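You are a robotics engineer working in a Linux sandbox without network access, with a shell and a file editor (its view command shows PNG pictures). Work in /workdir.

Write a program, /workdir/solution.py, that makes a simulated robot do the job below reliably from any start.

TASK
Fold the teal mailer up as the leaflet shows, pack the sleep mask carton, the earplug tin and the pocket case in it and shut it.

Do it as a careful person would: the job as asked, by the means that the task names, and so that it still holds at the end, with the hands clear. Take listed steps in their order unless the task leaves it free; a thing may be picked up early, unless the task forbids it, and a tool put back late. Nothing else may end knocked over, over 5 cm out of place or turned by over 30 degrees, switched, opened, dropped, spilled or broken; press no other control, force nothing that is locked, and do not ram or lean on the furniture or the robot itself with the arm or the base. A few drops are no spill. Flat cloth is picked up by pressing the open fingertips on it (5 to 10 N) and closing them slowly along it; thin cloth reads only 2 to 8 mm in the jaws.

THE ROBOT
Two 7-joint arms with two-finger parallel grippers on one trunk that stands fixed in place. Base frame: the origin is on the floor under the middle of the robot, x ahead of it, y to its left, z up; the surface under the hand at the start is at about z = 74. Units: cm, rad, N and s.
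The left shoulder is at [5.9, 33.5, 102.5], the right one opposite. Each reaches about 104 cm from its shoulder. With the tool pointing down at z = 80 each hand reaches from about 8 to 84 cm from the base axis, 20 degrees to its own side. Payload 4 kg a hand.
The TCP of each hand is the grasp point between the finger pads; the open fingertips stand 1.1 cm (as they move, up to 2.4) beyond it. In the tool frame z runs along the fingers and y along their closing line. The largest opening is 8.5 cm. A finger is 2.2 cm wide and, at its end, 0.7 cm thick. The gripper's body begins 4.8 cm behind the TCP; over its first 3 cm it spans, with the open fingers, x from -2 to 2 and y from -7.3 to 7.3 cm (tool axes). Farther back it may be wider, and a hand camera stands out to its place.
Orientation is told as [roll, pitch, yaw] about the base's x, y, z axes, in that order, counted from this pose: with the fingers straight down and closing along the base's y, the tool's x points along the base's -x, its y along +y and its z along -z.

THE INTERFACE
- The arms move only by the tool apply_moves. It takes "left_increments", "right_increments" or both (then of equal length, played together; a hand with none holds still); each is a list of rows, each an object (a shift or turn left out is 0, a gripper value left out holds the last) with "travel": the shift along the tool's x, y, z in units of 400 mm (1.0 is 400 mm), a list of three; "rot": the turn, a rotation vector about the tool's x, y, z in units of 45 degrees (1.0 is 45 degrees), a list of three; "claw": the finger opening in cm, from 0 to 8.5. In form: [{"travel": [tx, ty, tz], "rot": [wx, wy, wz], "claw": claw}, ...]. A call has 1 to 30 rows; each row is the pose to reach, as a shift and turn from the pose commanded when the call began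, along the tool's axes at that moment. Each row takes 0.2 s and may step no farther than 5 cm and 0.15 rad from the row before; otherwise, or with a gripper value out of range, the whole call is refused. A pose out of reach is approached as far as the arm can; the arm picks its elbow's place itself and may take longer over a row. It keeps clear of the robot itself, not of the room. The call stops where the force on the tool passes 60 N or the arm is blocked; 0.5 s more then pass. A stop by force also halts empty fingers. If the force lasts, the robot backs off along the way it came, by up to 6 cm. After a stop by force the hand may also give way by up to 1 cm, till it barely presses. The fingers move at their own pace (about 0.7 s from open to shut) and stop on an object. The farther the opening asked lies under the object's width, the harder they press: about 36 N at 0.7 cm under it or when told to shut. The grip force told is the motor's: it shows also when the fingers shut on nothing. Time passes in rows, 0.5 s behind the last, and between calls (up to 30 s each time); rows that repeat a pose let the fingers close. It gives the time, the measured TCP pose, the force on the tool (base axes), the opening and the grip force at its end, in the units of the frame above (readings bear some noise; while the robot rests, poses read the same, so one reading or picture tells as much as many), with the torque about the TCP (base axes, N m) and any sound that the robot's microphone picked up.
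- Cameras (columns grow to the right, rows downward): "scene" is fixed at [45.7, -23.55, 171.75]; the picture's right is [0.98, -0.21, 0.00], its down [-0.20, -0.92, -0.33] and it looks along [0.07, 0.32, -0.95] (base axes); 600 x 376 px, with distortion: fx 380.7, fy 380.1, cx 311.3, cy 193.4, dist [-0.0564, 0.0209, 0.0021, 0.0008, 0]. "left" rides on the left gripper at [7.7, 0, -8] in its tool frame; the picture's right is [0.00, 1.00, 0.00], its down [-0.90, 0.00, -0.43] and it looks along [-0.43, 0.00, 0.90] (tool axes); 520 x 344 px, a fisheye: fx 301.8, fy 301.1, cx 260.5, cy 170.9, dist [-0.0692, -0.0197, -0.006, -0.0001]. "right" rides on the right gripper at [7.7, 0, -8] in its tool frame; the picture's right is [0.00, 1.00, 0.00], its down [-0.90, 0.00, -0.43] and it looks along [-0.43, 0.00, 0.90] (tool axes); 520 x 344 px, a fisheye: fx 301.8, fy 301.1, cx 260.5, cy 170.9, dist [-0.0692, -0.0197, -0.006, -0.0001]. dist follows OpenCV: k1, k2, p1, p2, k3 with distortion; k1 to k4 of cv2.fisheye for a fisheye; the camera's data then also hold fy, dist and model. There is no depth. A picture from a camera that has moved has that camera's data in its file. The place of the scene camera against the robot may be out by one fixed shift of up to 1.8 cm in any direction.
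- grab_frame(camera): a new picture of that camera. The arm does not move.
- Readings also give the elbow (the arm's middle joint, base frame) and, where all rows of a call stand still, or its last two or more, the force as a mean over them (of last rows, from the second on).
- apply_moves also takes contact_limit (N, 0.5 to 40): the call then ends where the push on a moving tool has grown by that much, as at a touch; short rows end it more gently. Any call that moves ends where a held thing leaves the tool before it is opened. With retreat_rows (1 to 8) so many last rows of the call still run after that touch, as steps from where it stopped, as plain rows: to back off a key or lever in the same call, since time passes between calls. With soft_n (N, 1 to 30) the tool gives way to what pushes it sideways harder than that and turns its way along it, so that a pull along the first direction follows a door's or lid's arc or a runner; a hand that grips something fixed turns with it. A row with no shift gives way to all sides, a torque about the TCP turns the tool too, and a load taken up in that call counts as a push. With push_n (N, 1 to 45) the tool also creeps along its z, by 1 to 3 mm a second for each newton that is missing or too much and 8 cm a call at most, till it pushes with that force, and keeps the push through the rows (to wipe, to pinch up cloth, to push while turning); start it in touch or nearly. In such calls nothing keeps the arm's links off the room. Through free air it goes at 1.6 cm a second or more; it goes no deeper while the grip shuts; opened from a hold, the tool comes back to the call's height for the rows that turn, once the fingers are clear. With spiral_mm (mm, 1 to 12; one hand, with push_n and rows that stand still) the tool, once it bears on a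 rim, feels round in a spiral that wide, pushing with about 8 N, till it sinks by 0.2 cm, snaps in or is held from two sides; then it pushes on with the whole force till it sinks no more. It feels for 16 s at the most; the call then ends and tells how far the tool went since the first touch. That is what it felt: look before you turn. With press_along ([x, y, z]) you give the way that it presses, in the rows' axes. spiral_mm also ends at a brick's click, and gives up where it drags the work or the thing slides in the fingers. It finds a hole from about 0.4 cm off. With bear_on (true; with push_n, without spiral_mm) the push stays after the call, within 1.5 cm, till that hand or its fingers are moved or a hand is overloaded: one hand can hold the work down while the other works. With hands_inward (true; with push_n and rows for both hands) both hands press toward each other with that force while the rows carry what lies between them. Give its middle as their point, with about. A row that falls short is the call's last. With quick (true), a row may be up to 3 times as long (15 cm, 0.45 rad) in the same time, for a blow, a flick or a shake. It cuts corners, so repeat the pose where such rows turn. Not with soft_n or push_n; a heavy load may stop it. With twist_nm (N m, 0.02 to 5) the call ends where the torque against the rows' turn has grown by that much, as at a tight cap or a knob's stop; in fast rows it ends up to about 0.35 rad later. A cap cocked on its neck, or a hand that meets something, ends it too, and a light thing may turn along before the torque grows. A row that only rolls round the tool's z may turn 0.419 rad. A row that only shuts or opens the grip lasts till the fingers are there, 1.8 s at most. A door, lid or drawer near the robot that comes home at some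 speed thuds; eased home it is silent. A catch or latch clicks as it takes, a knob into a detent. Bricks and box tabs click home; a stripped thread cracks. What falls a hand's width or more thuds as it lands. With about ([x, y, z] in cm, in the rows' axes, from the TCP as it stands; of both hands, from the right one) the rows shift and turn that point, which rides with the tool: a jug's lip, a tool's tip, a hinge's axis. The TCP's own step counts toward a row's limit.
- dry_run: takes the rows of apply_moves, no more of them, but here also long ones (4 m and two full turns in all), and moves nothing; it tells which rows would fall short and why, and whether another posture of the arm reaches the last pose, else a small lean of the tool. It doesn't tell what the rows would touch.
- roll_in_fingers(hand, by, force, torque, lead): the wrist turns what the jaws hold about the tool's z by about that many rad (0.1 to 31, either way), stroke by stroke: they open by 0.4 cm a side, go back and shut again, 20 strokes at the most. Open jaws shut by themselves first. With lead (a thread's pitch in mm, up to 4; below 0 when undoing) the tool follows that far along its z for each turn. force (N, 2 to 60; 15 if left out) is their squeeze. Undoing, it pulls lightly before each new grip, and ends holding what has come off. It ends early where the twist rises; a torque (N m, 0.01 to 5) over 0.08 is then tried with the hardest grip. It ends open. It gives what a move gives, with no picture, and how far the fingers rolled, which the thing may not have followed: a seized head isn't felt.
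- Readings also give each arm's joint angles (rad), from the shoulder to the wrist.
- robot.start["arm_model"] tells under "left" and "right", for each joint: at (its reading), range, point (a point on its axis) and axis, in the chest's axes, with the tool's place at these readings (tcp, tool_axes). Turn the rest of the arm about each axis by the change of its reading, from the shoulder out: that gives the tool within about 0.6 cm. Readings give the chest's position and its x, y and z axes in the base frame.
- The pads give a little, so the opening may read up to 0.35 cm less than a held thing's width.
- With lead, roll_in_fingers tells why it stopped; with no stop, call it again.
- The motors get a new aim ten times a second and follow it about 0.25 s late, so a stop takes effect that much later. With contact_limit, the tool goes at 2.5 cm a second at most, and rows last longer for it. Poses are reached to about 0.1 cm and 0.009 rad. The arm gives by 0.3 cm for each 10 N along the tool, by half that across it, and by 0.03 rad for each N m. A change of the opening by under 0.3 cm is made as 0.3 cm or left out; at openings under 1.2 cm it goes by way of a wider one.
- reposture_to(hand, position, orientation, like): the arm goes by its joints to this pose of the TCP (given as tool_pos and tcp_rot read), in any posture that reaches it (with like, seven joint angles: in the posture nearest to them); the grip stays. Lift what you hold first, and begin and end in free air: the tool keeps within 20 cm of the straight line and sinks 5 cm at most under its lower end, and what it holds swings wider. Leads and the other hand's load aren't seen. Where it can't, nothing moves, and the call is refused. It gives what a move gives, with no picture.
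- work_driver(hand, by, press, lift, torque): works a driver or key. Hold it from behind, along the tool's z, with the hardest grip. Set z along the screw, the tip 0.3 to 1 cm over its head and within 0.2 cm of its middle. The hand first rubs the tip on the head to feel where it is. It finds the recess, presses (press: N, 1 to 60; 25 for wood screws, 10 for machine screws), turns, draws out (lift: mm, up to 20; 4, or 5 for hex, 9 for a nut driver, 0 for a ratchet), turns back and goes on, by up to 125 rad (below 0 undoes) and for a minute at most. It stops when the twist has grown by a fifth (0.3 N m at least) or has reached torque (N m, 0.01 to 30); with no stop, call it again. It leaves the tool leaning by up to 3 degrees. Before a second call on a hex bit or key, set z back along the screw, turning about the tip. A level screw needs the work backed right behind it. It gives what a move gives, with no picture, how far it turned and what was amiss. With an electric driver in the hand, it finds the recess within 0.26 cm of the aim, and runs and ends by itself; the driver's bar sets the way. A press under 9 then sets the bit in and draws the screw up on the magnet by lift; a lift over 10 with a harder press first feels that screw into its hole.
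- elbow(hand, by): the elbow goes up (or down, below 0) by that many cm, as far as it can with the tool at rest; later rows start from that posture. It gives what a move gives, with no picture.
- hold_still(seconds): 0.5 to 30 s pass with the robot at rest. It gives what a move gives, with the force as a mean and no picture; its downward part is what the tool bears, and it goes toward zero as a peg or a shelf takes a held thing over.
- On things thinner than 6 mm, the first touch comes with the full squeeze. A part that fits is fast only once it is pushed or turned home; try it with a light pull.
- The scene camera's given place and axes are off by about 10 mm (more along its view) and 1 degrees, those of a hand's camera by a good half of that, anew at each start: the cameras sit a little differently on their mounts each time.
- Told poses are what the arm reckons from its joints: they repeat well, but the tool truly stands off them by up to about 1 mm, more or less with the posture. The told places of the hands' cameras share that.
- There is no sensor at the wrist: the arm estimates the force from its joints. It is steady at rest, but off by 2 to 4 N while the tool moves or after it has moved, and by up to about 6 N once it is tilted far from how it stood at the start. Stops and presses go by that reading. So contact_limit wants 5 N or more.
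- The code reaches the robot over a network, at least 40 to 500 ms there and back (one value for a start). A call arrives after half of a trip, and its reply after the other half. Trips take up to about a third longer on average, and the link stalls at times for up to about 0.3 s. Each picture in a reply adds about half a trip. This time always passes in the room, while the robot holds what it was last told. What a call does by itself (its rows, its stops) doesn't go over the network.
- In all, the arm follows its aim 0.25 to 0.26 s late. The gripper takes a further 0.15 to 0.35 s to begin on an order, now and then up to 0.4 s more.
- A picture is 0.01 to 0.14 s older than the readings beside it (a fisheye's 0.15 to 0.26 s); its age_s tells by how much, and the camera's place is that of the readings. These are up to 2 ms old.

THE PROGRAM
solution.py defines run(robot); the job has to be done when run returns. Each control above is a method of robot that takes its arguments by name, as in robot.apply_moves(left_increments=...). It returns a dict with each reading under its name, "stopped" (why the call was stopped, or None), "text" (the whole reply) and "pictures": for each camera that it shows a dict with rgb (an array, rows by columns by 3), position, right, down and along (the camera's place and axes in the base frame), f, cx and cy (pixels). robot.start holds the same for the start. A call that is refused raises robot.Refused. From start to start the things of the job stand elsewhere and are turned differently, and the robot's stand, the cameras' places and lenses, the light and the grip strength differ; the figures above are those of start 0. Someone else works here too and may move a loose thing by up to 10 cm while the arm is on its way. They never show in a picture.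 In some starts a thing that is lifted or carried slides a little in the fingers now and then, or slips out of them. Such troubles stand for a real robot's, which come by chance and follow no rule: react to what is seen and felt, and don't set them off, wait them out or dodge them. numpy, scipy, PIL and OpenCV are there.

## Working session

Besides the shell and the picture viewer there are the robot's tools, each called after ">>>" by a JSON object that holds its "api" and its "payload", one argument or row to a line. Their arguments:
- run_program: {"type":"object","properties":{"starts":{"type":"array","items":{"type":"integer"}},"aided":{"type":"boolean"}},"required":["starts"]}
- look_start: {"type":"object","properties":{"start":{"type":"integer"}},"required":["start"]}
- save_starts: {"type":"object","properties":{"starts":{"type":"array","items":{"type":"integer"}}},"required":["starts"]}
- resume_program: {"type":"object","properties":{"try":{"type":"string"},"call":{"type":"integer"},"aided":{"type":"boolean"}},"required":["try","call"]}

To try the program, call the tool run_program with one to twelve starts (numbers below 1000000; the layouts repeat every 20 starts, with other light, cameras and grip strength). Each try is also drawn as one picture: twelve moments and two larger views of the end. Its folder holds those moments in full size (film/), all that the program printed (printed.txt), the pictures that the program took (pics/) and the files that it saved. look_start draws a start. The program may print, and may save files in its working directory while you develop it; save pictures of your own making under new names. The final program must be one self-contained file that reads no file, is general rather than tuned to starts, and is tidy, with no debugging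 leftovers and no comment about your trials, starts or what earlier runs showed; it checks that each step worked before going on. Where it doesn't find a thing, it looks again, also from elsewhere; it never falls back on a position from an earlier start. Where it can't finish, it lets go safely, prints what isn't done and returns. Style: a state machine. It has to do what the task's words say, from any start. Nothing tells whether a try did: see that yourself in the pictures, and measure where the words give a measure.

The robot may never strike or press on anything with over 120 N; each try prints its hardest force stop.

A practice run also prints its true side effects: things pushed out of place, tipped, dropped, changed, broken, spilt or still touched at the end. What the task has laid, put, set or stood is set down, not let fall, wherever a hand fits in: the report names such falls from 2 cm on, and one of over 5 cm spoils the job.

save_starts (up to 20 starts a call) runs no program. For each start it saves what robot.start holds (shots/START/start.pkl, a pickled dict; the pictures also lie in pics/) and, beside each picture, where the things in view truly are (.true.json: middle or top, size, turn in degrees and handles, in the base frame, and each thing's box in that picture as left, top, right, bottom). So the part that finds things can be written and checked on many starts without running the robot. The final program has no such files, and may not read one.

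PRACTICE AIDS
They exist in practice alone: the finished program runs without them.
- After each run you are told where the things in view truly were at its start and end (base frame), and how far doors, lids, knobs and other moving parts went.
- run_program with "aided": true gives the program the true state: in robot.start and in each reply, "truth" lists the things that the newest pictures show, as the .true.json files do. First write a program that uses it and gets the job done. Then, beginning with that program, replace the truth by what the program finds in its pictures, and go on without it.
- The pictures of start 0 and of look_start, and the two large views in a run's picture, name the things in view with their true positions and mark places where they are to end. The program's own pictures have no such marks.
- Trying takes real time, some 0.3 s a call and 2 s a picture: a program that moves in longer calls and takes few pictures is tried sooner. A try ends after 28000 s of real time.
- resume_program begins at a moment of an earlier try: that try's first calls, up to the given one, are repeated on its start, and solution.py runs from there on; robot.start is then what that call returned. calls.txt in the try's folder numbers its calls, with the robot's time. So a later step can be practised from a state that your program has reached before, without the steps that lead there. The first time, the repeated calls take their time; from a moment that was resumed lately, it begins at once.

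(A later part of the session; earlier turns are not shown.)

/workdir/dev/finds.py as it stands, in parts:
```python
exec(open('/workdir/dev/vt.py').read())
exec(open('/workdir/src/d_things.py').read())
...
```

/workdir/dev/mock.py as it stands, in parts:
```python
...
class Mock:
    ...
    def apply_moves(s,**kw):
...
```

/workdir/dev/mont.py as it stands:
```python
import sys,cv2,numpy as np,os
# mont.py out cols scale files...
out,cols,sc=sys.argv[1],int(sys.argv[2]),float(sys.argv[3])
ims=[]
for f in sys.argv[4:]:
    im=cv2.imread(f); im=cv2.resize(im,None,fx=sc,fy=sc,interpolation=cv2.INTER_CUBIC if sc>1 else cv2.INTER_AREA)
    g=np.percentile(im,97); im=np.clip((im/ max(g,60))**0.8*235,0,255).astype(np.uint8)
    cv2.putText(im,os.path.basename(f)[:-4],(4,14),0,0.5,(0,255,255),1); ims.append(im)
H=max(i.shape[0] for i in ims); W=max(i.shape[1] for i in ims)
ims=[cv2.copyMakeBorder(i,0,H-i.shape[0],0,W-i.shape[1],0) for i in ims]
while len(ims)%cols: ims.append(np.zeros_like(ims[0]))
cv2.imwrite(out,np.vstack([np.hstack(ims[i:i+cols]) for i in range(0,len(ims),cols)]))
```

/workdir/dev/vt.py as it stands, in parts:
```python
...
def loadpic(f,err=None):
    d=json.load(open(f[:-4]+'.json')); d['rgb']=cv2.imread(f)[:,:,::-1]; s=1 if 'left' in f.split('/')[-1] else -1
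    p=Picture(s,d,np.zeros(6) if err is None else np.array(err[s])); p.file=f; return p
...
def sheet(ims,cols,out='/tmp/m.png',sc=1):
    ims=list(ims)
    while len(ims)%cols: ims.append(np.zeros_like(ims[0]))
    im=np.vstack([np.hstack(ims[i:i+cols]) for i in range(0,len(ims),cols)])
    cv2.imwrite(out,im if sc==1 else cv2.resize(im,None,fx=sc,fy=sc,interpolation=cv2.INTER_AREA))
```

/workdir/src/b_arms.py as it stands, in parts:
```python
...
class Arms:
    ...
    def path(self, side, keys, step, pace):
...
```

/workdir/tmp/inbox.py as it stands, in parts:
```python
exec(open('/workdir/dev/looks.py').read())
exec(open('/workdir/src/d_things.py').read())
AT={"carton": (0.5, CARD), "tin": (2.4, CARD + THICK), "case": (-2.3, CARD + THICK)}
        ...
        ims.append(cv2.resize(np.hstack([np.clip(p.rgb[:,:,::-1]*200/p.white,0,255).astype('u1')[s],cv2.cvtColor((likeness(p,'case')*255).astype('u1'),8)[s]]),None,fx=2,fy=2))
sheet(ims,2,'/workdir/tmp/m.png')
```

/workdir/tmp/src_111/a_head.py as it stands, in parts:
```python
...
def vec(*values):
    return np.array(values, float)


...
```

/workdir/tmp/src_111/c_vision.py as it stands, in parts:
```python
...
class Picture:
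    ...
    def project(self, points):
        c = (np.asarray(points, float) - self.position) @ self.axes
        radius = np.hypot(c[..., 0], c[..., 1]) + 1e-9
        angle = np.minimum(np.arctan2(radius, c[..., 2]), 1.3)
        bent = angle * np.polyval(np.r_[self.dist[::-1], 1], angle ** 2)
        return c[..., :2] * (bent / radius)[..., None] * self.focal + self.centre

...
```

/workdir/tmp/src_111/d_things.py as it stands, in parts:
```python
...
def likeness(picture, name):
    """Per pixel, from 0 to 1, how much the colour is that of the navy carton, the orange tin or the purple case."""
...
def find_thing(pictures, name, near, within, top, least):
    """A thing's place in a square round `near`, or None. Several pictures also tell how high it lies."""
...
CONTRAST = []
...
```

```bash
cd /workdir && cat > /tmp/crop.py <<'E'
import sys
exec(open('/workdir/dev/vt.py').read())
exec(open('/workdir/src/d_things.py').read())
ims=[]
for n in (360,362,364,368,392,395,397,400,402,404):
    p=loadpic(f'/workdir/runs/111_start218/pics/{n}_right.png')
    c=p.project(vec(62,-10,76.5) if n>380 else vec(60,-13,76)); 
    im=np.clip((p.rgb[:,:,::-1]/p.white)**0.8*215,0,255).astype('u1')
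    L=(likeness(p,'case')*255).astype('u1')
    def crop(i): return cv2.resize(cv2.getRectSubPix(i,(100,100),(float(c[0]),float(c[1]))),None,fx=2.5,fy=2.5,interpolation=cv2.INTER_CUBIC)
    a=np.vstack([crop(im),crop(cv2.cvtColor(L,cv2.COLOR_GRAY2BGR))]); cv2.putText(a,str(n),(4,14),0,0.5,(0,255,255),1); ims.append(a)
sheet(ims,5,'/workdir/tmp/m.png')
P=[loadpic(f'/workdir/runs/111_start218/pics/{n}_right.png') for n in (392,395,397)]
for top in (2.2,3,3.8):
    print(find_thing(P,'case',(60,-12),18,top,0),CONTRAST[-1])
P=[loadpic(f'/workdir/runs/111_start218/pics/{n}_right.png') for n in (400,402,404)]
for top in (2.2,3,3.8):
    print(find_thing(P,'case',(60,-12),18,top,0),CONTRAST[-1])
E
python3 /tmp/crop.py
```

```text
Place(x=np.float64(74.66335470160527), y=np.float64(1.9875753611110132), yaw=np.float64(27.850356464788298), top=np.float64(2.297931182464684)) 0.1938786182798694
Place(x=np.float64(69.19298233367695), y=np.float64(1.1931454318748318), yaw=np.float64(43.341948683019076), top=np.float64(2.901803601073473)) 0.1637481899798662
Place(x=np.float64(72.96743886845015), y=np.float64(1.2357734288944295), yaw=np.float64(28.066636486459025), top=np.float64(3.7309469850111157)) 0.15983937786127236
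Place(x=np.float64(63.07700261754543), y=np.float64(-9.046234189442227), yaw=np.float64(40.023942593353034), top=np.float64(2.8160135456501503)) 0.26889798610234494
Place(x=np.float64(62.81144178410949), y=np.float64(-8.892858574568042), yaw=np.float64(28.594089240777848), top=np.float64(3.3743484534383072)) 0.30029561547148786
Place(x=np.float64(62.43295871640491), y=np.float64(-9.004533162326204), yaw=np.float64(28.74333774675512), top=np.float64(3.7944123668137486)) 0.30564633153405696
```

View /workdir/tmp/m.png

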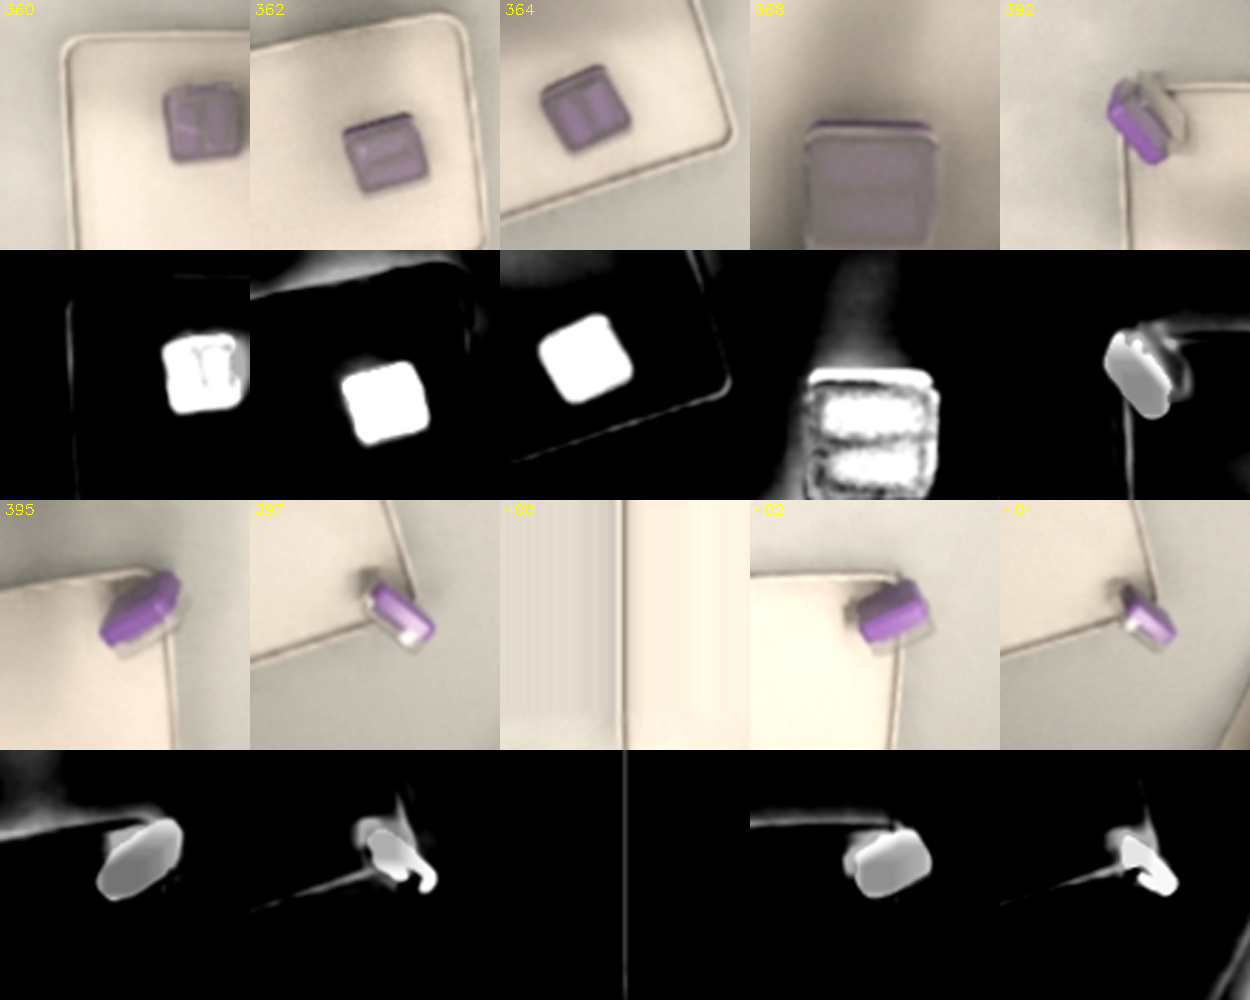

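```bash
cd /workdir && for s in 210 212; do cat runs/111_start$s/printed.txt; ls runs/111_start$s/pics/*.png | sed 's/.*\///;s/.png//' | awk -F_ '$1>290' | tr '\n' ' '; echo; done; cat dev/harness.py | head -120
```

```text
pack (tin): the tin is not in the jaws
The mailer is folded, packed and shut.
304_left 305_right 313_right 315_right 317_right 320_right 326_right 333_left 334_right 341_right 343_right 345_right 352_left 353_right 358_right 373_left 374_right 376_left 377_right 381_right 384_right 386_right 389_right 400_left 401_right 408_right 411_right 413_right 420_left 421_right 425_right 437_left 438_right 448_left 449_right 461_left 462_right 475_left 476_right 507_left 508_right 
pack (tin): the tin is not in the jaws
The mailer is folded, packed and shut.
302_left 303_right 310_right 312_right 315_right 318_right 324_right 330_left 331_right 339_right 341_right 343_right 350_left 351_right 355_right 371_left 372_right 374_left 375_right 379_right 381_right 383_right 386_right 398_left 399_right 406_right 408_right 410_right 414_right 425_left 426_right 436_left 438_right 449_left 450_right 464_left 465_right 493_left 494_right 


import json, traceback, pickle, glob, os, time
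np.set_printoptions(precision=1,suppress=True,linewidth=200)
def log(*a): open('log.txt','a').write(' '.join(str(x) for x in a)+'\n')
KEY={'front wall':'front','back wall':'back','lid':'lid','tuck flap':'tuck'}
for _s in HAND:
    for _a,_b in (('front ear','front ear'),('back ear','back ear'),('outer wall','outer'),('wall top','strip'),('inner wall','inner'),('lid wing','wing')):
        KEY[f'{HAND[_s]} {_a}']=(_b,_s)
NM={'carton':'sleep mask carton','tin':'earplug tin','case':'pocket case'}
def ab(k): return k[:2].upper() if isinstance(k,str) else HAND[k[1]][0]+''.join(w[0] for w in k[0].split())
class Wrapped:
    def __init__(s,robot): s.r=robot; s.start=robot.start; s.Refused=robot.Refused; s.n=0; s.T={}; s.all={}; s.last=robot.start
    def __getattr__(s,name):
        def f(**kw):
            r=getattr(s.r,name)(**kw); s.n+=1; s.last=r
            if 'left_elbow' in r: open('joints.txt','a').write(' '.join(f'{v:.2f}' for v in [s.n]+[x for h in ('left','right') for k in ('tool_pos','tcp_rot','elbow','joint angles') for x in r[h+'_'+k]])+'\n')
            for t in r.get('truth') or []:
                if name=='grab_frame': s.T[t['name'].replace('teal mailer ','')]=t
            s.all.update(s.T)
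            ex=[l[:200] for l in r['text'].split('\n') if not l.startswith(('left_','right_','chest','clock','left joints','right joints'))]
            ex=[l for l in ex if name!='grab_frame' or 'heard' in l]
            if ex and (r.get('stopped') or any('heard' in l or 'far as' in l for l in ex)): log('   !',s.n,ex)
            return r
        return f
class Dev(Job):
    def true_state(s):
        T=s.robot.T; st={KEY[n]:t['now'] for n,t in T.items() if n in KEY}
        if 'teal mailer' in T: m=T['teal mailer']; st.update(x=m['centre'][0],y=m['centre'][1],yaw=wrap(m['yaw']+90))
        return st
    def hands(s):
        F=s.frame
        return ' '.join(f"|{HAND[h][0]}{F.local(s.arms.point(h))} F{(s.arms.force(h)@F.axes).round(0)} o{s.arms.opening(h):.2f}" for h in HAND if F.local(s.arms.point(h))[2]<22)
    def peek(s,tag,cams=None):
        if not PEEK or not any(s.sname.startswith(p) for p in PEEK): return
        s.robot.T={}
        for c in cams or CAMS: s.arms.listen(s.robot.grab_frame(camera=c))
        t=s.true_state(); m=s.robot.T.get('teal mailer',{}); old=getattr(s,'seen',{})
        log(f'  {s.robot.n} {tag}',s.hands(),m.get('centre'),round(t.get('yaw',0)),'t',m.get('tilt'),' '.join(f'{ab(k)}{v:.0f}' for k,v in t.items() if k not in POSE_KEYS and abs(v-old.get(k,0))>1.5),s.items() if s.sname.startswith('pack') else [(ab(KEY[n]),s.frame.local(v['centre']).round(1).tolist()) for n,v in s.robot.T.items() if KEY.get(n) in (('wing',-1),('back ear',-1),'lid')] if tag in ('lifted','entered') else '')
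        s.seen={**old,**{k:v for k,v in t.items() if abs(v-old.get(k,0))>1.5}}
    def shoot(s,side):
        p=super().shoot(side); p.n=s.robot.n; return p
    def measure(s,pictures,spans,**kw):
        prior=dict(s.box); t0=time.time(); sup=fit_mailer(pictures,s.box,s.before,spans)[1]; super().measure(pictures,spans,**kw); t=s.true_state()
        rec=dict(pics=[(p.n,p.side) for p in pictures],prior=prior,spans=spans,errors=dict(s.errors),truth=t,state=s.sname,fit=dict(s.box))
        pickle.dump(rec,open(f'look{s.robot.n:04d}.pkl','wb'))
        sh=sup
        keys=[k for k in t if k not in POSE_KEYS and (k in spans or abs(t[k]-s.box[k])>8)]
        log(f'  {s.robot.n} look',np.array([s.box[k] for k in POSE_KEYS]),'err',np.array([s.box[k]-t.get(k,np.nan) for k in POSE_KEYS]),f'sup {sh:.2f}',' '.join(f'{ab(k)} {s.box[k]:.0f}/{t[k]:.0f}' for k in keys))
        s.seen={**getattr(s,'seen',{}),**t}
        if TRUTH: s.box.update(t)
        s.robot.T={}
        return sup
    def look(s,*a,**k):
        s.robot.T={}; return super().look(*a,**k)
    def item_err(s,name,p):
        t=s.robot.T.get(NM[name])
        if p is None or t is None: return f'{name} {p is not None}/{t is not None}'
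        return f'{name}({p.x:.1f},{p.y:.1f}) e{np.array([p.x-t["centre"][0],p.y-t["centre"][1],wrap(p.yaw-t["yaw"],THINGS[name].symmetry),p.top+TABLE-t["foot_top_z"][1]])}'
    def locate(s,near):
        s.robot.T={}; CONTRAST.clear(); r=super().locate(near)
        log(f'  {s.robot.n} locate',*[s.item_err(n,s.places[n]) for n in THINGS if n in r],np.round(CONTRAST,2)*100); return r
    def items(s):
        return ' '.join(f'{n}{s.frame.local(t["centre"])}t{t["tilt"]}' for n in THINGS if (t:=s.robot.T.get(NM[n])))
    def pick(s,name):
        CONTRAST.clear(); r=super().pick(name); log(f'  {s.robot.n} picked',s.hands(),np.round(CONTRAST,2)*100); return r
    def step(s,name,subject,creases):
        s.sname=name; a=s.arms
        if 'clock' not in s.robot.last: a.note(s.robot.hold_still(seconds=0.5))
        keep={k:v for k,v in s.__dict__.items() if k not in ('robot','arms','pictures')}
        pickle.dump(dict(job=keep,arms=dict(base=a.base,goal=a.goal,clicks=a.clicks),n=s.robot.n,sig=sig(getattr(s.robot,'last',s.robot.start)),T=s.robot.all),open(f'ckpt{s.robot.n:04d}.pkl','wb'))
        log(f'{s.robot.n} == {name} {subject} try{s.tries} t={a.reply["clock"]:.0f}')
        if name==STOP: raise SystemExit
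        try: return super().step(name,subject,creases)
        except (Trouble,s.robot.Refused) as e:
            log('  TROUBLE',s.robot.n,str(e)[:200],[f'{f.name}:{f.lineno}' for f in traceback.extract_tb(e.__traceback__)][2:],s.hands())
            if HALT:
                for c in ('scene','left','right'): s.robot.grab_frame(camera=c)
                raise SystemExit
            raise
def sig(r): return (round(r['clock'],1),)+tuple(np.round(r['left_tool_pos']+r['right_tool_pos'],1))
class U(pickle.Unpickler):
    def find_class(s,m,n): return globals()[n] if n in ('Pose','Thing') else super().find_class(m,n)
_dump=pickle.dump
def plain(o):
    if isinstance(o,Pose): return ('POSE',)+tuple(o)
    if isinstance(o,Place): return ('PLACE',)+tuple(o)
    if isinstance(o,dict): return {k:plain(v) for k,v in o.items()}
    return o
def unplain(o):
    if isinstance(o,tuple) and len(o)==4 and isinstance(o[0],str) and o[0]=='POSE': return Pose(*o[1:])
    if isinstance(o,tuple) and len(o)==5 and isinstance(o[0],str) and o[0]=='PLACE': return Place(*o[1:])
    if isinstance(o,dict): return {k:unplain(v) for k,v in o.items()}
    return o
class pickle:
    import pickle as P
    dump=staticmethod(lambda o,f: _dump(plain(o),f))
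    load=staticmethod(lambda f: unplain(pickle.P.load(f)))
def run(robot):
    try:
        job=Dev(Wrapped(robot))
        if robot.start['clock']>1:
            me=np.array(sig(robot.start)); best=None
            for f in sorted(glob.glob('/workdir/runs/*/ckpt*.pkl'))[::-1][:400]:
                c=pickle.load(open(f,'rb')); d=np.abs(np.array(c['sig'])-me); d=d[1:].max()+0.02*d[0]
                if best is None or d<best[0]: best=(d,c,f)
            d,c,f=best; log('resume',f,round(d,2))
            job.__dict__.update(c['job']); job.before=dict(job.box); job.arms.__dict__.update(c['arms']); job.arms.clicks*=job.tries>0; job.robot.n=c['n']; job.robot.all=c['T']
            for h in HAND:
                if np.array_equal(job.arms.base[h].p,job.arms.goal[h].p): job.arms.goal[h]=job.arms.base[h]
        job.run(); log(job.robot.n,'end',job.arms.reply['clock'])
    except SystemExit: pass
    except Exception: log(traceback.format_exc()[-900:])
```

```bash
cd /workdir && python3 dev/mont.py tmp/m.png 4 0.62 runs/111_start210/pics/{341,343,358,381,384,389}_right.png runs/111_start212/pics/{339,341,355,379,381,386}_right.png; sed -n 352,372p runs/111_start210/calls.txt | tr '\n' ';'; echo; sed -n 350,370p runs/111_start212/calls.txt | tr '\n' ';'
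```

```text
352 793.9 s apply_moves;353 795.3 s apply_moves;354 798.5 s apply_moves;355 798.6 s grab_frame;356 798.7 s grab_frame;357 802.0 s apply_moves;358 803.1 s reposture_to;359 804.4 s reposture_to;360 805.3 s apply_moves;361 806.1 s apply_moves;362 809.0 s apply_moves;363 809.1 s grab_frame;364 812.1 s apply_moves;365 812.1 s grab_frame;366 815.4 s apply_moves;367 815.5 s grab_frame;368 820.7 s apply_moves;369 822.3 s apply_moves;370 825.0 s apply_moves;371 826.4 s apply_moves;372 828.3 s apply_moves;
350 818.6 s apply_moves;351 821.9 s apply_moves;352 822.0 s grab_frame;353 822.3 s grab_frame;354 825.6 s apply_moves;355 826.8 s reposture_to;356 828.4 s reposture_to;357 829.4 s apply_moves;358 830.3 s apply_moves;359 833.4 s apply_moves;360 833.5 s grab_frame;361 836.7 s apply_moves;362 836.9 s grab_frame;363 840.2 s apply_moves;364 840.4 s grab_frame;365 841.7 s apply_moves;366 843.2 s apply_moves;367 843.3 s grab_frame;368 844.9 s apply_moves;369 846.6 s apply_moves;370 848.8 s apply_moves;
```

View /workdir/tmp/m.png

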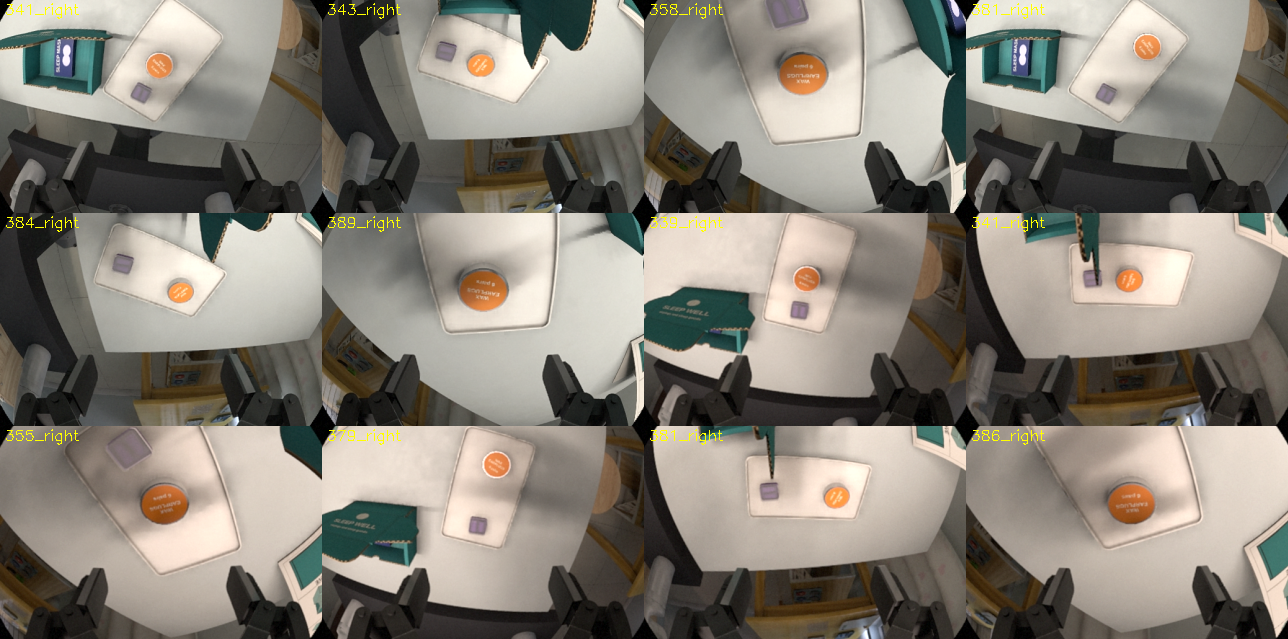

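```bash
cd /workdir && sed -n 372,402p runs/111_start210/calls.txt | tr '\n' ';'; echo; echo; sed -n 366,400p runs/111_start212/calls.txt | tr '\n' ';'; echo; ls runs/111_start210 runs/111_start210/film; grep -l "tin is not in the jaws" runs/*/log.txt runs/*/printed.txt
```

```text
372 828.3 s apply_moves;373 830.7 s apply_moves;374 830.8 s grab_frame;375 830.8 s grab_frame;376 834.3 s apply_moves;377 837.2 s apply_moves;378 839.3 s apply_moves;379 839.3 s grab_frame;380 840.5 s apply_moves;381 842.1 s apply_moves;382 843.4 s apply_moves;383 845.3 s apply_moves;384 849.2 s apply_moves;385 853.5 s apply_moves;386 854.7 s apply_moves;387 857.1 s apply_moves;388 859.2 s apply_moves;389 862.5 s apply_moves;390 862.6 s grab_frame;391 862.6 s grab_frame;392 866.1 s apply_moves;393 867.1 s reposture_to;394 870.1 s reposture_to;395 875.2 s apply_moves;396 876.9 s apply_moves;397 879.7 s apply_moves;398 881.0 s apply_moves;399 882.2 s apply_moves;400 884.1 s apply_moves;401 884.2 s grab_frame;402 884.3 s grab_frame;

366 843.2 s apply_moves;367 843.3 s grab_frame;368 844.9 s apply_moves;369 846.6 s apply_moves;370 848.8 s apply_moves;371 850.0 s apply_moves;372 853.1 s apply_moves;373 857.3 s apply_moves;374 858.7 s apply_moves;375 861.2 s apply_moves;376 862.8 s apply_moves;377 866.5 s apply_moves;378 866.7 s grab_frame;379 867.0 s grab_frame;380 870.2 s apply_moves;381 871.2 s reposture_to;382 873.2 s reposture_to;383 877.3 s apply_moves;384 879.2 s apply_moves;385 882.0 s apply_moves;386 883.3 s apply_moves;387 884.7 s apply_moves;388 887.5 s apply_moves;389 887.7 s grab_frame;390 887.9 s grab_frame;391 891.0 s apply_moves;392 893.1 s apply_moves;393 896.8 s apply_moves;394 898.6 s apply_moves;395 904.9 s apply_moves;396 908.5 s apply_moves;397 909.7 s apply_moves;398 911.6 s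 apply_moves;399 913.2 s apply_moves;400 915.4 s apply_moves;
runs/111_start210:
calls.txt
film
film.png
pics
printed.txt
solution.py

runs/111_start210/film:
00_0s.png
01_39s.png
02_81s.png
03_107s.png
04_179s.png
05_226s.png
06_316s.png
07_423s.png
08_585s.png
09_729s.png
10_953s.png
11_1017s.png
runs/103_start139/log.txt
runs/105_start122/log.txt
runs/106_start122/log.txt
runs/107_start122/log.txt
runs/108_start122/log.txt
runs/109_start122/log.txt
runs/103_start139/printed.txt
runs/104_start201/printed.txt
runs/105_start122/printed.txt
runs/106_start122/printed.txt
runs/107_start122/printed.txt
runs/108_start122/printed.txt
runs/109_start122/printed.txt
runs/111_start210/printed.txt
runs/111_start212/printed.txt
```

```bash
cd /workdir && cat > dev/align.py <<'E'
import sys,glob,os,json
d=sys.argv[1]; lo,hi=int(sys.argv[2]),int(sys.argv[3])
pics=sorted(os.path.basename(f)[:-4] for f in glob.glob(d+'/pics/*.png') if not os.path.basename(f).startswith('000'))
L=[l.split() for l in open(d+'/calls.txt')]; k=0; t0=0; out=[]
for l in L:
    n,t,what=int(l[0]),float(l[1]),l[3]
    if what=='grab_frame': what=pics[k] if k<len(pics) else '?'; k+=1
    if lo<=n<=hi: out.append(f'{n}:{what[:9]}({t-t0:.1f})')
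    t0=t
print(len(pics),k,' '.join(out))
E
python3 dev/align.py runs/111_start210 335 410; python3 dev/align.py runs/111_start212 335 410; grep -n -B6 -A6 "tin is not" runs/103_start139/log.txt
```

```text
82 82 335:apply_mov(0.7) 336:apply_mov(3.6) 337:381_right(0.0) 338:apply_mov(3.2) 339:384_right(0.0) 340:apply_mov(3.2) 341:386_right(0.1) 342:apply_mov(1.6) 343:apply_mov(1.3) 344:389_right(0.1) 345:apply_mov(1.2) 346:apply_mov(1.5) 347:apply_mov(2.0) 348:apply_mov(1.9) 349:apply_mov(3.7) 350:apply_mov(4.2) 351:apply_mov(1.3) 352:apply_mov(2.3) 353:apply_mov(1.4) 354:apply_mov(3.2) 355:400_left(0.1) 356:401_right(0.1) 357:apply_mov(3.3) 358:reposture(1.1) 359:reposture(1.3) 360:apply_mov(0.9) 361:apply_mov(0.8) 362:apply_mov(2.9) 363:408_right(0.1) 364:apply_mov(3.0) 365:411_right(0.0) 366:apply_mov(3.3) 367:413_right(0.1) 368:apply_mov(5.2) 369:apply_mov(1.6) 370:apply_mov(2.7) 371:apply_mov(1.4) 372:apply_mov(1.9) 373:apply_mov(2.4) 374:420_left(0.1) 375:421_right(0.0) 376:apply_mov(3.5) 377:apply_mov(2.9) 378:apply_mov(2.1) 379:425_right(0.0) 380:apply_mov(1.2) 381:apply_mov(1.6) 382:apply_mov(1.3) 383:apply_mov(1.9) 384:apply_mov(3.9) 385:apply_mov(4.3) 386:apply_mov(1.2) 387:apply_mov(2.4) 388:apply_mov(2.1) 389:apply_mov(3.3) 390:437_left(0.1) 391:438_right(0.0) 392:apply_mov(3.5) 393:reposture(1.0) 394:reposture(3.0) 395:apply_mov(5.1) 396:apply_mov(1.7) 397:apply_mov(2.8) 398:apply_mov(1.3) 399:apply_mov(1.2) 400:apply_mov(1.9) 401:448_left(0.1) 402:449_right(0.1) 403:apply_mov(3.0) 404:apply_mov(2.0) 405:apply_mov(3.7) 406:apply_mov(1.8) 407:apply_mov(6.1) 408:apply_mov(3.5) 409:apply_mov(1.0) 410:apply_mov(1.5)
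80 80 335:apply_mov(3.4) 336:381_right(0.1) 337:apply_mov(3.2) 338:383_right(0.2) 339:apply_mov(1.6) 340:apply_mov(1.4) 341:386_right(0.2) 342:apply_mov(1.4) 343:apply_mov(1.6) 344:apply_mov(1.9) 345:apply_mov(1.2) 346:apply_mov(4.1) 347:apply_mov(4.3) 348:apply_mov(1.4) 349:apply_mov(2.5) 350:apply_mov(1.6) 351:apply_mov(3.3) 352:398_left(0.1) 353:399_right(0.3) 354:apply_mov(3.3) 355:reposture(1.2) 356:reposture(1.6) 357:apply_mov(1.0) 358:apply_mov(0.9) 359:apply_mov(3.1) 360:406_right(0.1) 361:apply_mov(3.2) 362:408_right(0.2) 363:apply_mov(3.3) 364:410_right(0.2) 365:apply_mov(1.3) 366:apply_mov(1.5) 367:414_right(0.1) 368:apply_mov(1.6) 369:apply_mov(1.7) 370:apply_mov(2.2) 371:apply_mov(1.2) 372:apply_mov(3.1) 373:apply_mov(4.2) 374:apply_mov(1.4) 375:apply_mov(2.5) 376:apply_mov(1.6) 377:apply_mov(3.7) 378:425_left(0.2) 379:426_right(0.3) 380:apply_mov(3.2) 381:reposture(1.0) 382:reposture(2.0) 383:apply_mov(4.1) 384:apply_mov(1.9) 385:apply_mov(2.8) 386:apply_mov(1.3) 387:apply_mov(1.4) 388:apply_mov(2.8) 389:436_left(0.2) 390:438_right(0.2) 391:apply_mov(3.1) 392:apply_mov(2.1) 393:apply_mov(3.7) 394:apply_mov(1.8) 395:apply_mov(6.3) 396:apply_mov(3.6) 397:apply_mov(1.2) 398:apply_mov(1.9) 399:apply_mov(1.6) 400:apply_mov(2.2) 401:449_left(0.2) 402:450_right(0.3) 403:apply_mov(3.1) 404:reposture(1.2) 405:reposture(2.3) 406:apply_mov(2.3) 407:apply_mov(3.1) 408:apply_mov(1.6) 409:apply_mov(5.5) 410:apply_mov(3.4)
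41-274 == pack ('carton',) try0 t=651
42-  285 locate carton(52.5,-22.4) e[ 0.  -0.  -0.  -0.2] tin(45.6,-19.6) e[ 0.1 -0.  -7.1 -0. ] case(39.0,-17.4) e[ 0.1  0.  -0.4 -0.1] [79. 81. 82.]
43-  292 picked |r[  7.5 -32.2   3.3] F[-1.  0.  0.] o4.72 [90.]
44-   ! 295 ["stopped in row 20 (right hand): the force on the tool changed by as much as was asked; the commanded pose now lies on the row's line, as far along as the tool got"]
45-298 == pack ('tin',) try0 t=699
46-  309 locate tin(45.6,-19.7) e[ 0.1 -0.1  1.4 -0.1] case(38.9,-17.4) e[ 0.   0.   0.3 -0.1] [81. 74.]
47:  TROUBLE 316 the tin is not in the jaws ['pack:1310', 'pick:1493', 'pick:1295', 'carry:1274'] |r[  0.6 -29.5   3.4] F[1. 0. 2.] o4.52
48-322 == pack ('tin',) try1 t=739
49-  331 look [45.4  9.9 -0. ] err [-0.  0. -0.] sup 0.78 
50-  339 locate tin(51.8,-21.9) e[ 0.1 -0.1  3.2 -0.1] case(38.9,-17.4) e[ 0.  -0.   0.5 -0.2] [82. 74.]
51-  346 picked |r[  6.5 -31.6   3.4] F[-0. -0.  2.] o5.28 [89.]
52-   ! 348 ["stopped in row 18 (right hand): the force on the tool changed by as much as was asked; the commanded pose now lies on the row's line, as far along as the tool got"]
53-351 == pack ('case',) try0 t=787
```

```bash
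cd /workdir && python3 dev/align.py runs/111_start210 300 335; python3 dev/align.py runs/111_start212 300 335;  python3 dev/align.py runs/104_start201 290 345; ls runs/103_start139/ckpt* | tail -8; awk '$1>=309 && $1<=318' runs/103_start139/joints.txt | cut -d' ' -f1,18-23
```

```text
82 82 300:343_right(0.1) 301:apply_mov(3.2) 302:345_right(0.0) 303:apply_mov(4.6) 304:apply_mov(1.7) 305:apply_mov(2.8) 306:apply_mov(1.3) 307:apply_mov(1.9) 308:apply_mov(2.0) 309:352_left(0.0) 310:353_right(0.1) 311:apply_mov(3.2) 312:apply_mov(3.1) 313:apply_mov(1.5) 314:358_right(0.1) 315:apply_mov(1.4) 316:apply_mov(2.3) 317:apply_mov(1.3) 318:apply_mov(1.3) 319:apply_mov(0.8) 320:apply_mov(1.5) 321:apply_mov(1.3) 322:apply_mov(1.5) 323:apply_mov(1.8) 324:apply_mov(4.3) 325:apply_mov(1.1) 326:reposture(0.8) 327:reposture(1.9) 328:apply_mov(3.1) 329:373_left(0.0) 330:374_right(0.1) 331:apply_mov(1.5) 332:376_left(0.0) 333:377_right(0.1) 334:apply_mov(2.4) 335:apply_mov(0.7)
80 80 300:apply_mov(4.5) 301:apply_mov(1.7) 302:apply_mov(2.9) 303:apply_mov(1.5) 304:apply_mov(1.4) 305:apply_mov(2.2) 306:350_left(0.2) 307:351_right(0.2) 308:apply_mov(3.2) 309:apply_mov(2.8) 310:apply_mov(1.4) 311:355_right(0.2) 312:apply_mov(1.4) 313:apply_mov(1.7) 314:apply_mov(1.5) 315:apply_mov(1.2) 316:apply_mov(0.9) 317:apply_mov(1.7) 318:apply_mov(1.4) 319:apply_mov(1.8) 320:apply_mov(2.0) 321:apply_mov(4.3) 322:apply_mov(1.0) 323:reposture(1.0) 324:reposture(1.7) 325:apply_mov(3.0) 326:371_left(0.2) 327:372_right(0.2) 328:apply_mov(1.6) 329:374_left(0.2) 330:375_right(0.3) 331:apply_mov(2.6) 332:apply_mov(0.8) 333:apply_mov(3.7) 334:379_right(0.2) 335:apply_mov(3.4)
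70 70 290:apply_mov(3.4) 291:335_right(0.1) 292:apply_mov(1.7) 293:apply_mov(2.2) 294:338_right(0.0) 295:apply_mov(1.2) 296:apply_mov(1.6) 297:apply_mov(1.1) 298:apply_mov(1.3) 299:apply_mov(0.8) 300:apply_mov(1.7) 301:apply_mov(1.3) 302:apply_mov(1.5) 303:apply_mov(1.8) 304:apply_mov(4.5) 305:apply_mov(1.0) 306:reposture(0.8) 307:reposture(1.9) 308:apply_mov(3.4) 309:353_left(0.0) 310:354_right(0.1) 311:apply_mov(1.5) 312:357_left(0.0) 313:358_right(0.1) 314:apply_mov(2.7) 315:apply_mov(1.5) 316:apply_mov(3.6) 317:362_right(0.0) 318:apply_mov(3.0) 319:364_right(0.1) 320:apply_mov(3.4) 321:366_right(0.0) 322:apply_mov(1.9) 323:apply_mov(1.4) 324:369_right(0.0) 325:apply_mov(2.2) 326:apply_mov(1.6) 327:apply_mov(1.8) 328:apply_mov(1.2) 329:apply_mov(3.6) 330:apply_mov(4.2) 331:apply_mov(1.3) 332:apply_mov(2.3) 333:apply_mov(1.6) 334:apply_mov(3.7) 335:reposture(1.1) 336:reposture(2.8) 337:apply_mov(0.9) 338:apply_mov(0.8) 339:apply_mov(3.1) 340:386_right(0.0) 341:apply_mov(3.0) 342:388_right(0.1) 343:apply_mov(3.3) 344:390_right(0.1) 345:apply_mov(1.5)
runs/103_start139/ckpt0229.pkl
runs/103_start139/ckpt0274.pkl
runs/103_start139/ckpt0298.pkl
runs/103_start139/ckpt0322.pkl
runs/103_start139/ckpt0351.pkl
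runs/103_start139/ckpt0374.pkl
runs/103_start139/ckpt0389.pkl
runs/103_start139/ckpt0404.pkl
310.00 45.03 -19.39 100.70 0.00 -0.26 -0.54
311.00 45.06 -19.38 86.73 0.00 -0.26 -0.53
313.00 45.13 -19.39 79.43 -0.00 -0.26 -0.55
314.00 45.13 -19.40 77.14 -0.00 -0.26 -0.55
315.00 45.13 -19.40 77.17 -0.00 -0.26 -0.55
316.00 45.17 -19.35 79.75 -0.00 -0.26 -0.55
317.00 45.15 -19.34 79.72 -0.00 -0.26 -0.55
318.00 45.16 -19.34 79.73 -0.00 -0.26 -0.55
```

```bash
cd /workdir && cp solution.py tmp/solution_keep.py && cat > solution.py <<'E'
def run(robot):
    def show(tag):
        for cam in ('right','scene'):
            r=robot.grab_frame(camera=cam)
            print(tag,cam,r['right_tool_pos'],r['right_opening'],[(t['name'],t['centre']) for t in r.get('truth') or [] if 'tin' in t['name']])
    show('down')
    robot.apply_moves(right_increments=[dict(claw=4.5)])
    show('shut')
E
```

```text
(no output)
```

>>> {"api": "resume_program", "payload": {
  "try": "103_start139",
  "call": 314,
  "aided": true
}}

```text
start 139: the program crashed; ended at 725 s after 1 calls; force stops 0; side effects: none; picture: runs/113_start139/film.png
truly, at the start (base frame, cm): teal mailer middle [42.0, 17.9, 74.1], turned -117.0 degrees; sleep mask carton middle [52.5, -22.4, 75.3], turned -110.0 degrees; teal mailer inside top [42.4, 17.7, 74.3], turned -117.0 degrees; earplug tin middle [45.5, -19.6, 75.3], turned -122.0 degrees; pocket case middle [38.9, -17.4, 75.3], turned -106.0 degrees; order tray middle [46.0, -19.8, 74.5], turned -112.0 degrees; teal mailer left back ear middle [54.7, 23.8, 74.1], turned to 0.0 degrees (shut 90.0, open 0.0); teal mailer left outer wall middle [47.4, 28.6, 74.1], turned to -0.0 degrees (shut 90.0, open 0.0); teal mailer back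 wall middle [49.9, 14.0, 74.1], turned to -0.0 degrees (shut 90.0, open 0.0); teal mailer right lid wing middle [53.1, 1.1, 74.1], turned to 0.0 degrees (shut 90.0, open 0.0); teal mailer left wall top middle [49.0, 31.7, 74.1], turned to 0.0 degrees (shut 90.0, open 0.0); teal mailer left lid wing middle [62.1, 19.0, 74.1], turned to 0.0 degrees (shut 90.0, open 0.0); teal mailer left inner wall middle [50.5, 34.8, 74.1], turned to 0.0 degrees (shut 90.0, open 0.0); teal mailer lid middle [57.6, 10.1, 74.1], turned to -0.0 degrees (shut 90.0, open 0.0); teal mailer left front ear middle [39.2, 31.6, 74.1], turned to -0.0 degrees (shut 90.0, open 0.0); teal mailer front wall middle [34.2, 21.9, 74.1], turned to 0.0 degrees (shut 90.0, open 0.0)
truly, at the end (base frame, cm): teal mailer middle [45.4, 9.9, 74.1], turned -90.0 degrees; sleep mask carton middle [45.8, 9.9, 75.2], turned 0.0 degrees; teal mailer inside top [45.8, 9.9, 74.3], turned -90.0 degrees; earplug tin middle [51.7, -21.8, 75.3], turned -120.0 degrees; pocket case middle [38.9, -17.4, 75.3], turned -106.0 degrees; order tray middle [46.0, -19.8, 74.5], turned -112.0 degrees; teal mailer right outer wall middle [45.4, 1.0, 77.3], turned to 89.6 degrees (shut 90.0, open 0.0); teal mailer right front ear middle [42.2, 1.4, 77.2], turned to 89.7 degrees (shut 90.0, open 0.0); teal mailer right wall top middle [45.4, 1.4, 80.4], turned to 93.0 degrees (shut 90.0, open 0.0); teal mailer right back ear middle [48.6, 1.4, 77.2], turned to 89.5 degrees (shut 90.0, open 0.0); teal mailer right inner wall middle [45.4, 1.8, 77.3], turned to 86.4 degrees (shut 90.0, open 0.0); teal mailer right lid wing middle [51.1, -0.1, 86.0], turned to 1.0 degrees (shut 90.0, open 0.0); teal mailer front wall middle [39.7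, 9.9, 77.3], turned to 90.0 degrees (shut 90.0, open 0.0); teal mailer back wall middle [51.1, 9.9, 77.3], turned to 89.4 degrees (shut 90.0, open 0.0); teal mailer lid middle [51.1, 9.9, 85.9], turned to 0.2 degrees (shut 90.0, open 0.0); teal mailer tuck flap middle [51.2, 9.9, 94.2], turned to -0.0 degrees (shut 90.0, open 0.0)
truly, parts that move: teal mailer left back ear turns from 90 (shut) to 0 (open) degrees: 0 at the start, -19.6 to 154.5 on the way, 89.5 at the end; teal mailer left outer wall turns from 90 (shut) to 0 (open) degrees: -0 at the start, -0 to 90.4 on the way, 89.6 at the end; teal mailer back wall turns from 90 (shut) to 0 (open) degrees: -0 at the start, -0 to 147.5 on the way, 89.4 at the end; teal mailer right lid wing turns from 90 (shut) to 0 (open) degrees: 0 at the start, 0 to 2.2 on the way, 1 at the end; teal mailer left wall top turns from 90 (shut) to 0 (open) degrees: 0 at the start, -0.4 to 99.3 on the way, 93 at the end; teal mailer left lid wing turns from 90 (shut) to 0 (open) degrees: 0 at the start, 0 to 0.3 on the way, 0.2 at the end; teal mailer left inner wall turns from 90 (shut) to 0 (open) degrees: 0 at the start, 0 to 109 on the way, 86.3 at the end; teal mailer lid turns from 90 (shut) to 0 (open) degrees: -0 at the start, -0 to 7.7 on the way, 0.2 at the end
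Traceback (most recent call last):
  File "solution.py", line 6, in run
    show('down')
    ~~~~^^^^^^^^
  File "solution.py", line 5, in show
    print(tag,cam,r['right_tool_pos'],r['right_opening'],[(t['name'],t['centre']) for t in r.get('truth') or [] if 'tin' in t['name']])
                  ~^^^^^^^^^^^^^^^^^^
KeyError: 'right_tool_pos'
```

```bash
cd /workdir && cp tmp/solution_keep.py solution.py
```

```text
(no output)
```

```bash
cd /workdir && cat dev/finds.py | head -60; cat dev/x_drop.py; cat > /tmp/col.py <<'E'
exec(open('/workdir/dev/vt.py').read())
exec(open('/workdir/src/d_things.py').read())
def stats(p,mask):
    ground = (p.light > 0.6 * p.white) & (p.teal < 0.1)
    rgb = cv2.GaussianBlur(p.rgb, (0, 0), 1.0) / np.median(p.rgb[ground], axis=0) + 0.02
    r,g,b=rgb.transpose(2,0,1); m=mask(r,g,b)
    return m.sum(),np.percentile((r/g)[m],[5,50,95]),np.percentile((b/np.maximum(r,g))[m],[5,50,95]),np.median(g[m]).round(2)
for n in (392,395,397,402,404):
    p=loadpic(f'/workdir/runs/111_start218/pics/{n}_right.png'); c=p.project(vec(62,-10,76.5)); yy,xx=np.indices(p.light.shape)
    print(n,*stats(p,lambda r,g,b:(np.hypot(xx-c[0],yy-c[1])<25)&(np.minimum(r,b)/g>1.15)))
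for d in sorted(glob.glob('/workdir/runs/1[01][14]_start2*')):
    f=sorted(glob.glob(d+'/pics/03*_right.png'))
    if not f: continue
    p=loadpic(f[-1])
    try: print(d[-3:],*stats(p,lambda r,g,b:cv2.erode((b/np.maximum(r,g)>1.25).astype('u1'),np.ones((3,3)))>0))
    except Exception as e: print(d[-3:],'none')
E
python3 /tmp/col.py
```

```text
exec(open('/workdir/dev/vt.py').read())
exec(open('/workdir/src/d_things.py').read())
import pickle,os,sys
def recs(pat):
    for f in sorted(glob.glob(f'/workdir/runs/{pat}/find*.pkl')):
        r=pickle.load(open(f,'rb')); r['file']=f; yield r
def pics(r):
    D=os.path.dirname(r['file']); calls=[l.split() for l in open(D+'/calls.txt') if l[0].isdigit()]
    F=[f for f in sorted(glob.glob(D+'/pics/*.png')) if not os.path.basename(f).startswith('000')]
    G=[int(c[0]) for c in calls if c[-1]=='grab_frame']
    return [loadpic(F[G.index(n)-len(G)],r['errors']) for n,s in r['pics']]
def report(r):
    P=pics(r); CONTRAST.clear(); p=find_thing(P,r['name'],r['near'],r['within'],r['top'],least=-9); t=r['truth']
    e=np.round([p.x-t['centre'][0],p.y-t['centre'][1],p.top+TABLE-t['foot_top_z'][1]],1) if t else None
    return f"{r['file'][14:]} w{r['within']} c{CONTRAST[-1]:.2f} e{e} tilt{t and t['tilt']}"
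if __name__=='__main__':
    for r in list(recs(sys.argv[1]))[:int(sys.argv[2]) if len(sys.argv)>2 else 999]: print(report(r))
_ft=find_thing
def find_thing(pictures,name,near,within,top=TRAY_FLOOR+THICK,least=0.42):
    r=_ft(pictures,name,near,within,top,least)
    if DEV[0].sname=='pack' and within!=18:
        s=DEV[0]; log('   find',name,within,[p.n for p in pictures],round(CONTRAST[-1],2),s.item_err(name,r))
        pickle.dump(dict(pics=[(p.n,p.side) for p in pictures],name=name,near=tuple(near),within=within,top=top,errors=dict(s.errors),truth=s.robot.T.get(NM[name]),box=dict(s.box)),open(f'find{s.robot.n:04d}{name}.pkl','wb'))
    return r
DEV=[None]
class Dev(Dev):
    def step(s,*a):
        DEV[0]=s; return super().step(*a)
    def carry(s,name,*poses,**o):
        done=s.__dict__.setdefault('dropped',set())
        if o.get('step')==3 and name in DROP and name not in done:
            done.add(name); frame=s.frame; v=DROP[name]; e=0 if name=='carton' else PACKED_AT[name][0]
            s.arms.move(RIGHT,*poses[:2],on_thing(frame,name,(np.interp(v,(-10,0),(-1.5,e)),v,8.5)),step=3,carrying=True)
            s.arms.grip(RIGHT,8); s.arms.grip(RIGHT,THINGS[name].grip-0.8); s.peek('dropped',('right','scene'))
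            return super().carry(name,s.arms.shift(RIGHT,0))
        return super().carry(name,*poses,**o)
392 301 [1.16 1.34 1.52] [1.12 1.24 1.32] 0.5
395 466 [1.16 1.35 1.53] [1.09 1.25 1.34] 0.47
397 201 [1.16 1.22 1.37] [1.13 1.21 1.28] 0.68
402 442 [1.17 1.31 1.5 ] [1.06 1.21 1.31] 0.58
404 145 [1.16 1.22 1.34] [1.05 1.18 1.24] 0.6
200 1277 [0.91 0.97 1.  ] [1.29 1.46 1.74] 0.53
201 2304 [0.77 0.94 0.98] [1.28 1.57 1.71] 0.38
202 1108 [0.84 0.89 0.97] [1.55 1.89 2.05] 0.28
203 1917 [0.77 0.92 0.99] [1.29 1.75 1.98] 0.35
204 1210 [0.85 0.9  0.98] [1.5  1.88 2.09] 0.26
205 1391 [0.79 0.9  0.98] [1.27 1.8  2.03] 0.33
206 1617 [0.92 0.95 1.  ] [1.45 1.65 1.79] 0.42
207 1327 [0.86 0.91 0.97] [1.46 1.79 1.99] 0.37
208 1344 [0.93 0.98 1.  ] [1.29 1.49 1.75] 0.45
209 1608 [0.76 0.94 1.  ] [1.28 1.46 1.75] 0.48
210 1564 [0.93 0.97 1.  ] [1.3  1.49 1.67] 0.47
211 1805 [0.79 0.95 0.99] [1.29 1.58 1.89] 0.4
212 1053 [0.83 0.93 1.02] [1.27 1.81 2.08] 0.31
213 788 [0.74 0.98 0.99] [1.31 1.4  1.49] 0.44
215 875 [0.84 0.93 1.04] [1.35 1.72 2.03] 0.31
216 2088 [0.79 0.93 0.99] [1.28 1.68 1.85] 0.38
217 1787 [0.89 0.95 1.  ] [1.41 1.63 1.86] 0.41
218 1781 [0.89 0.94 0.98] [1.43 1.65 1.9 ] 0.41
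219 1528 [0.79 0.89 0.99] [1.39 1.85 2.05] 0.3
```

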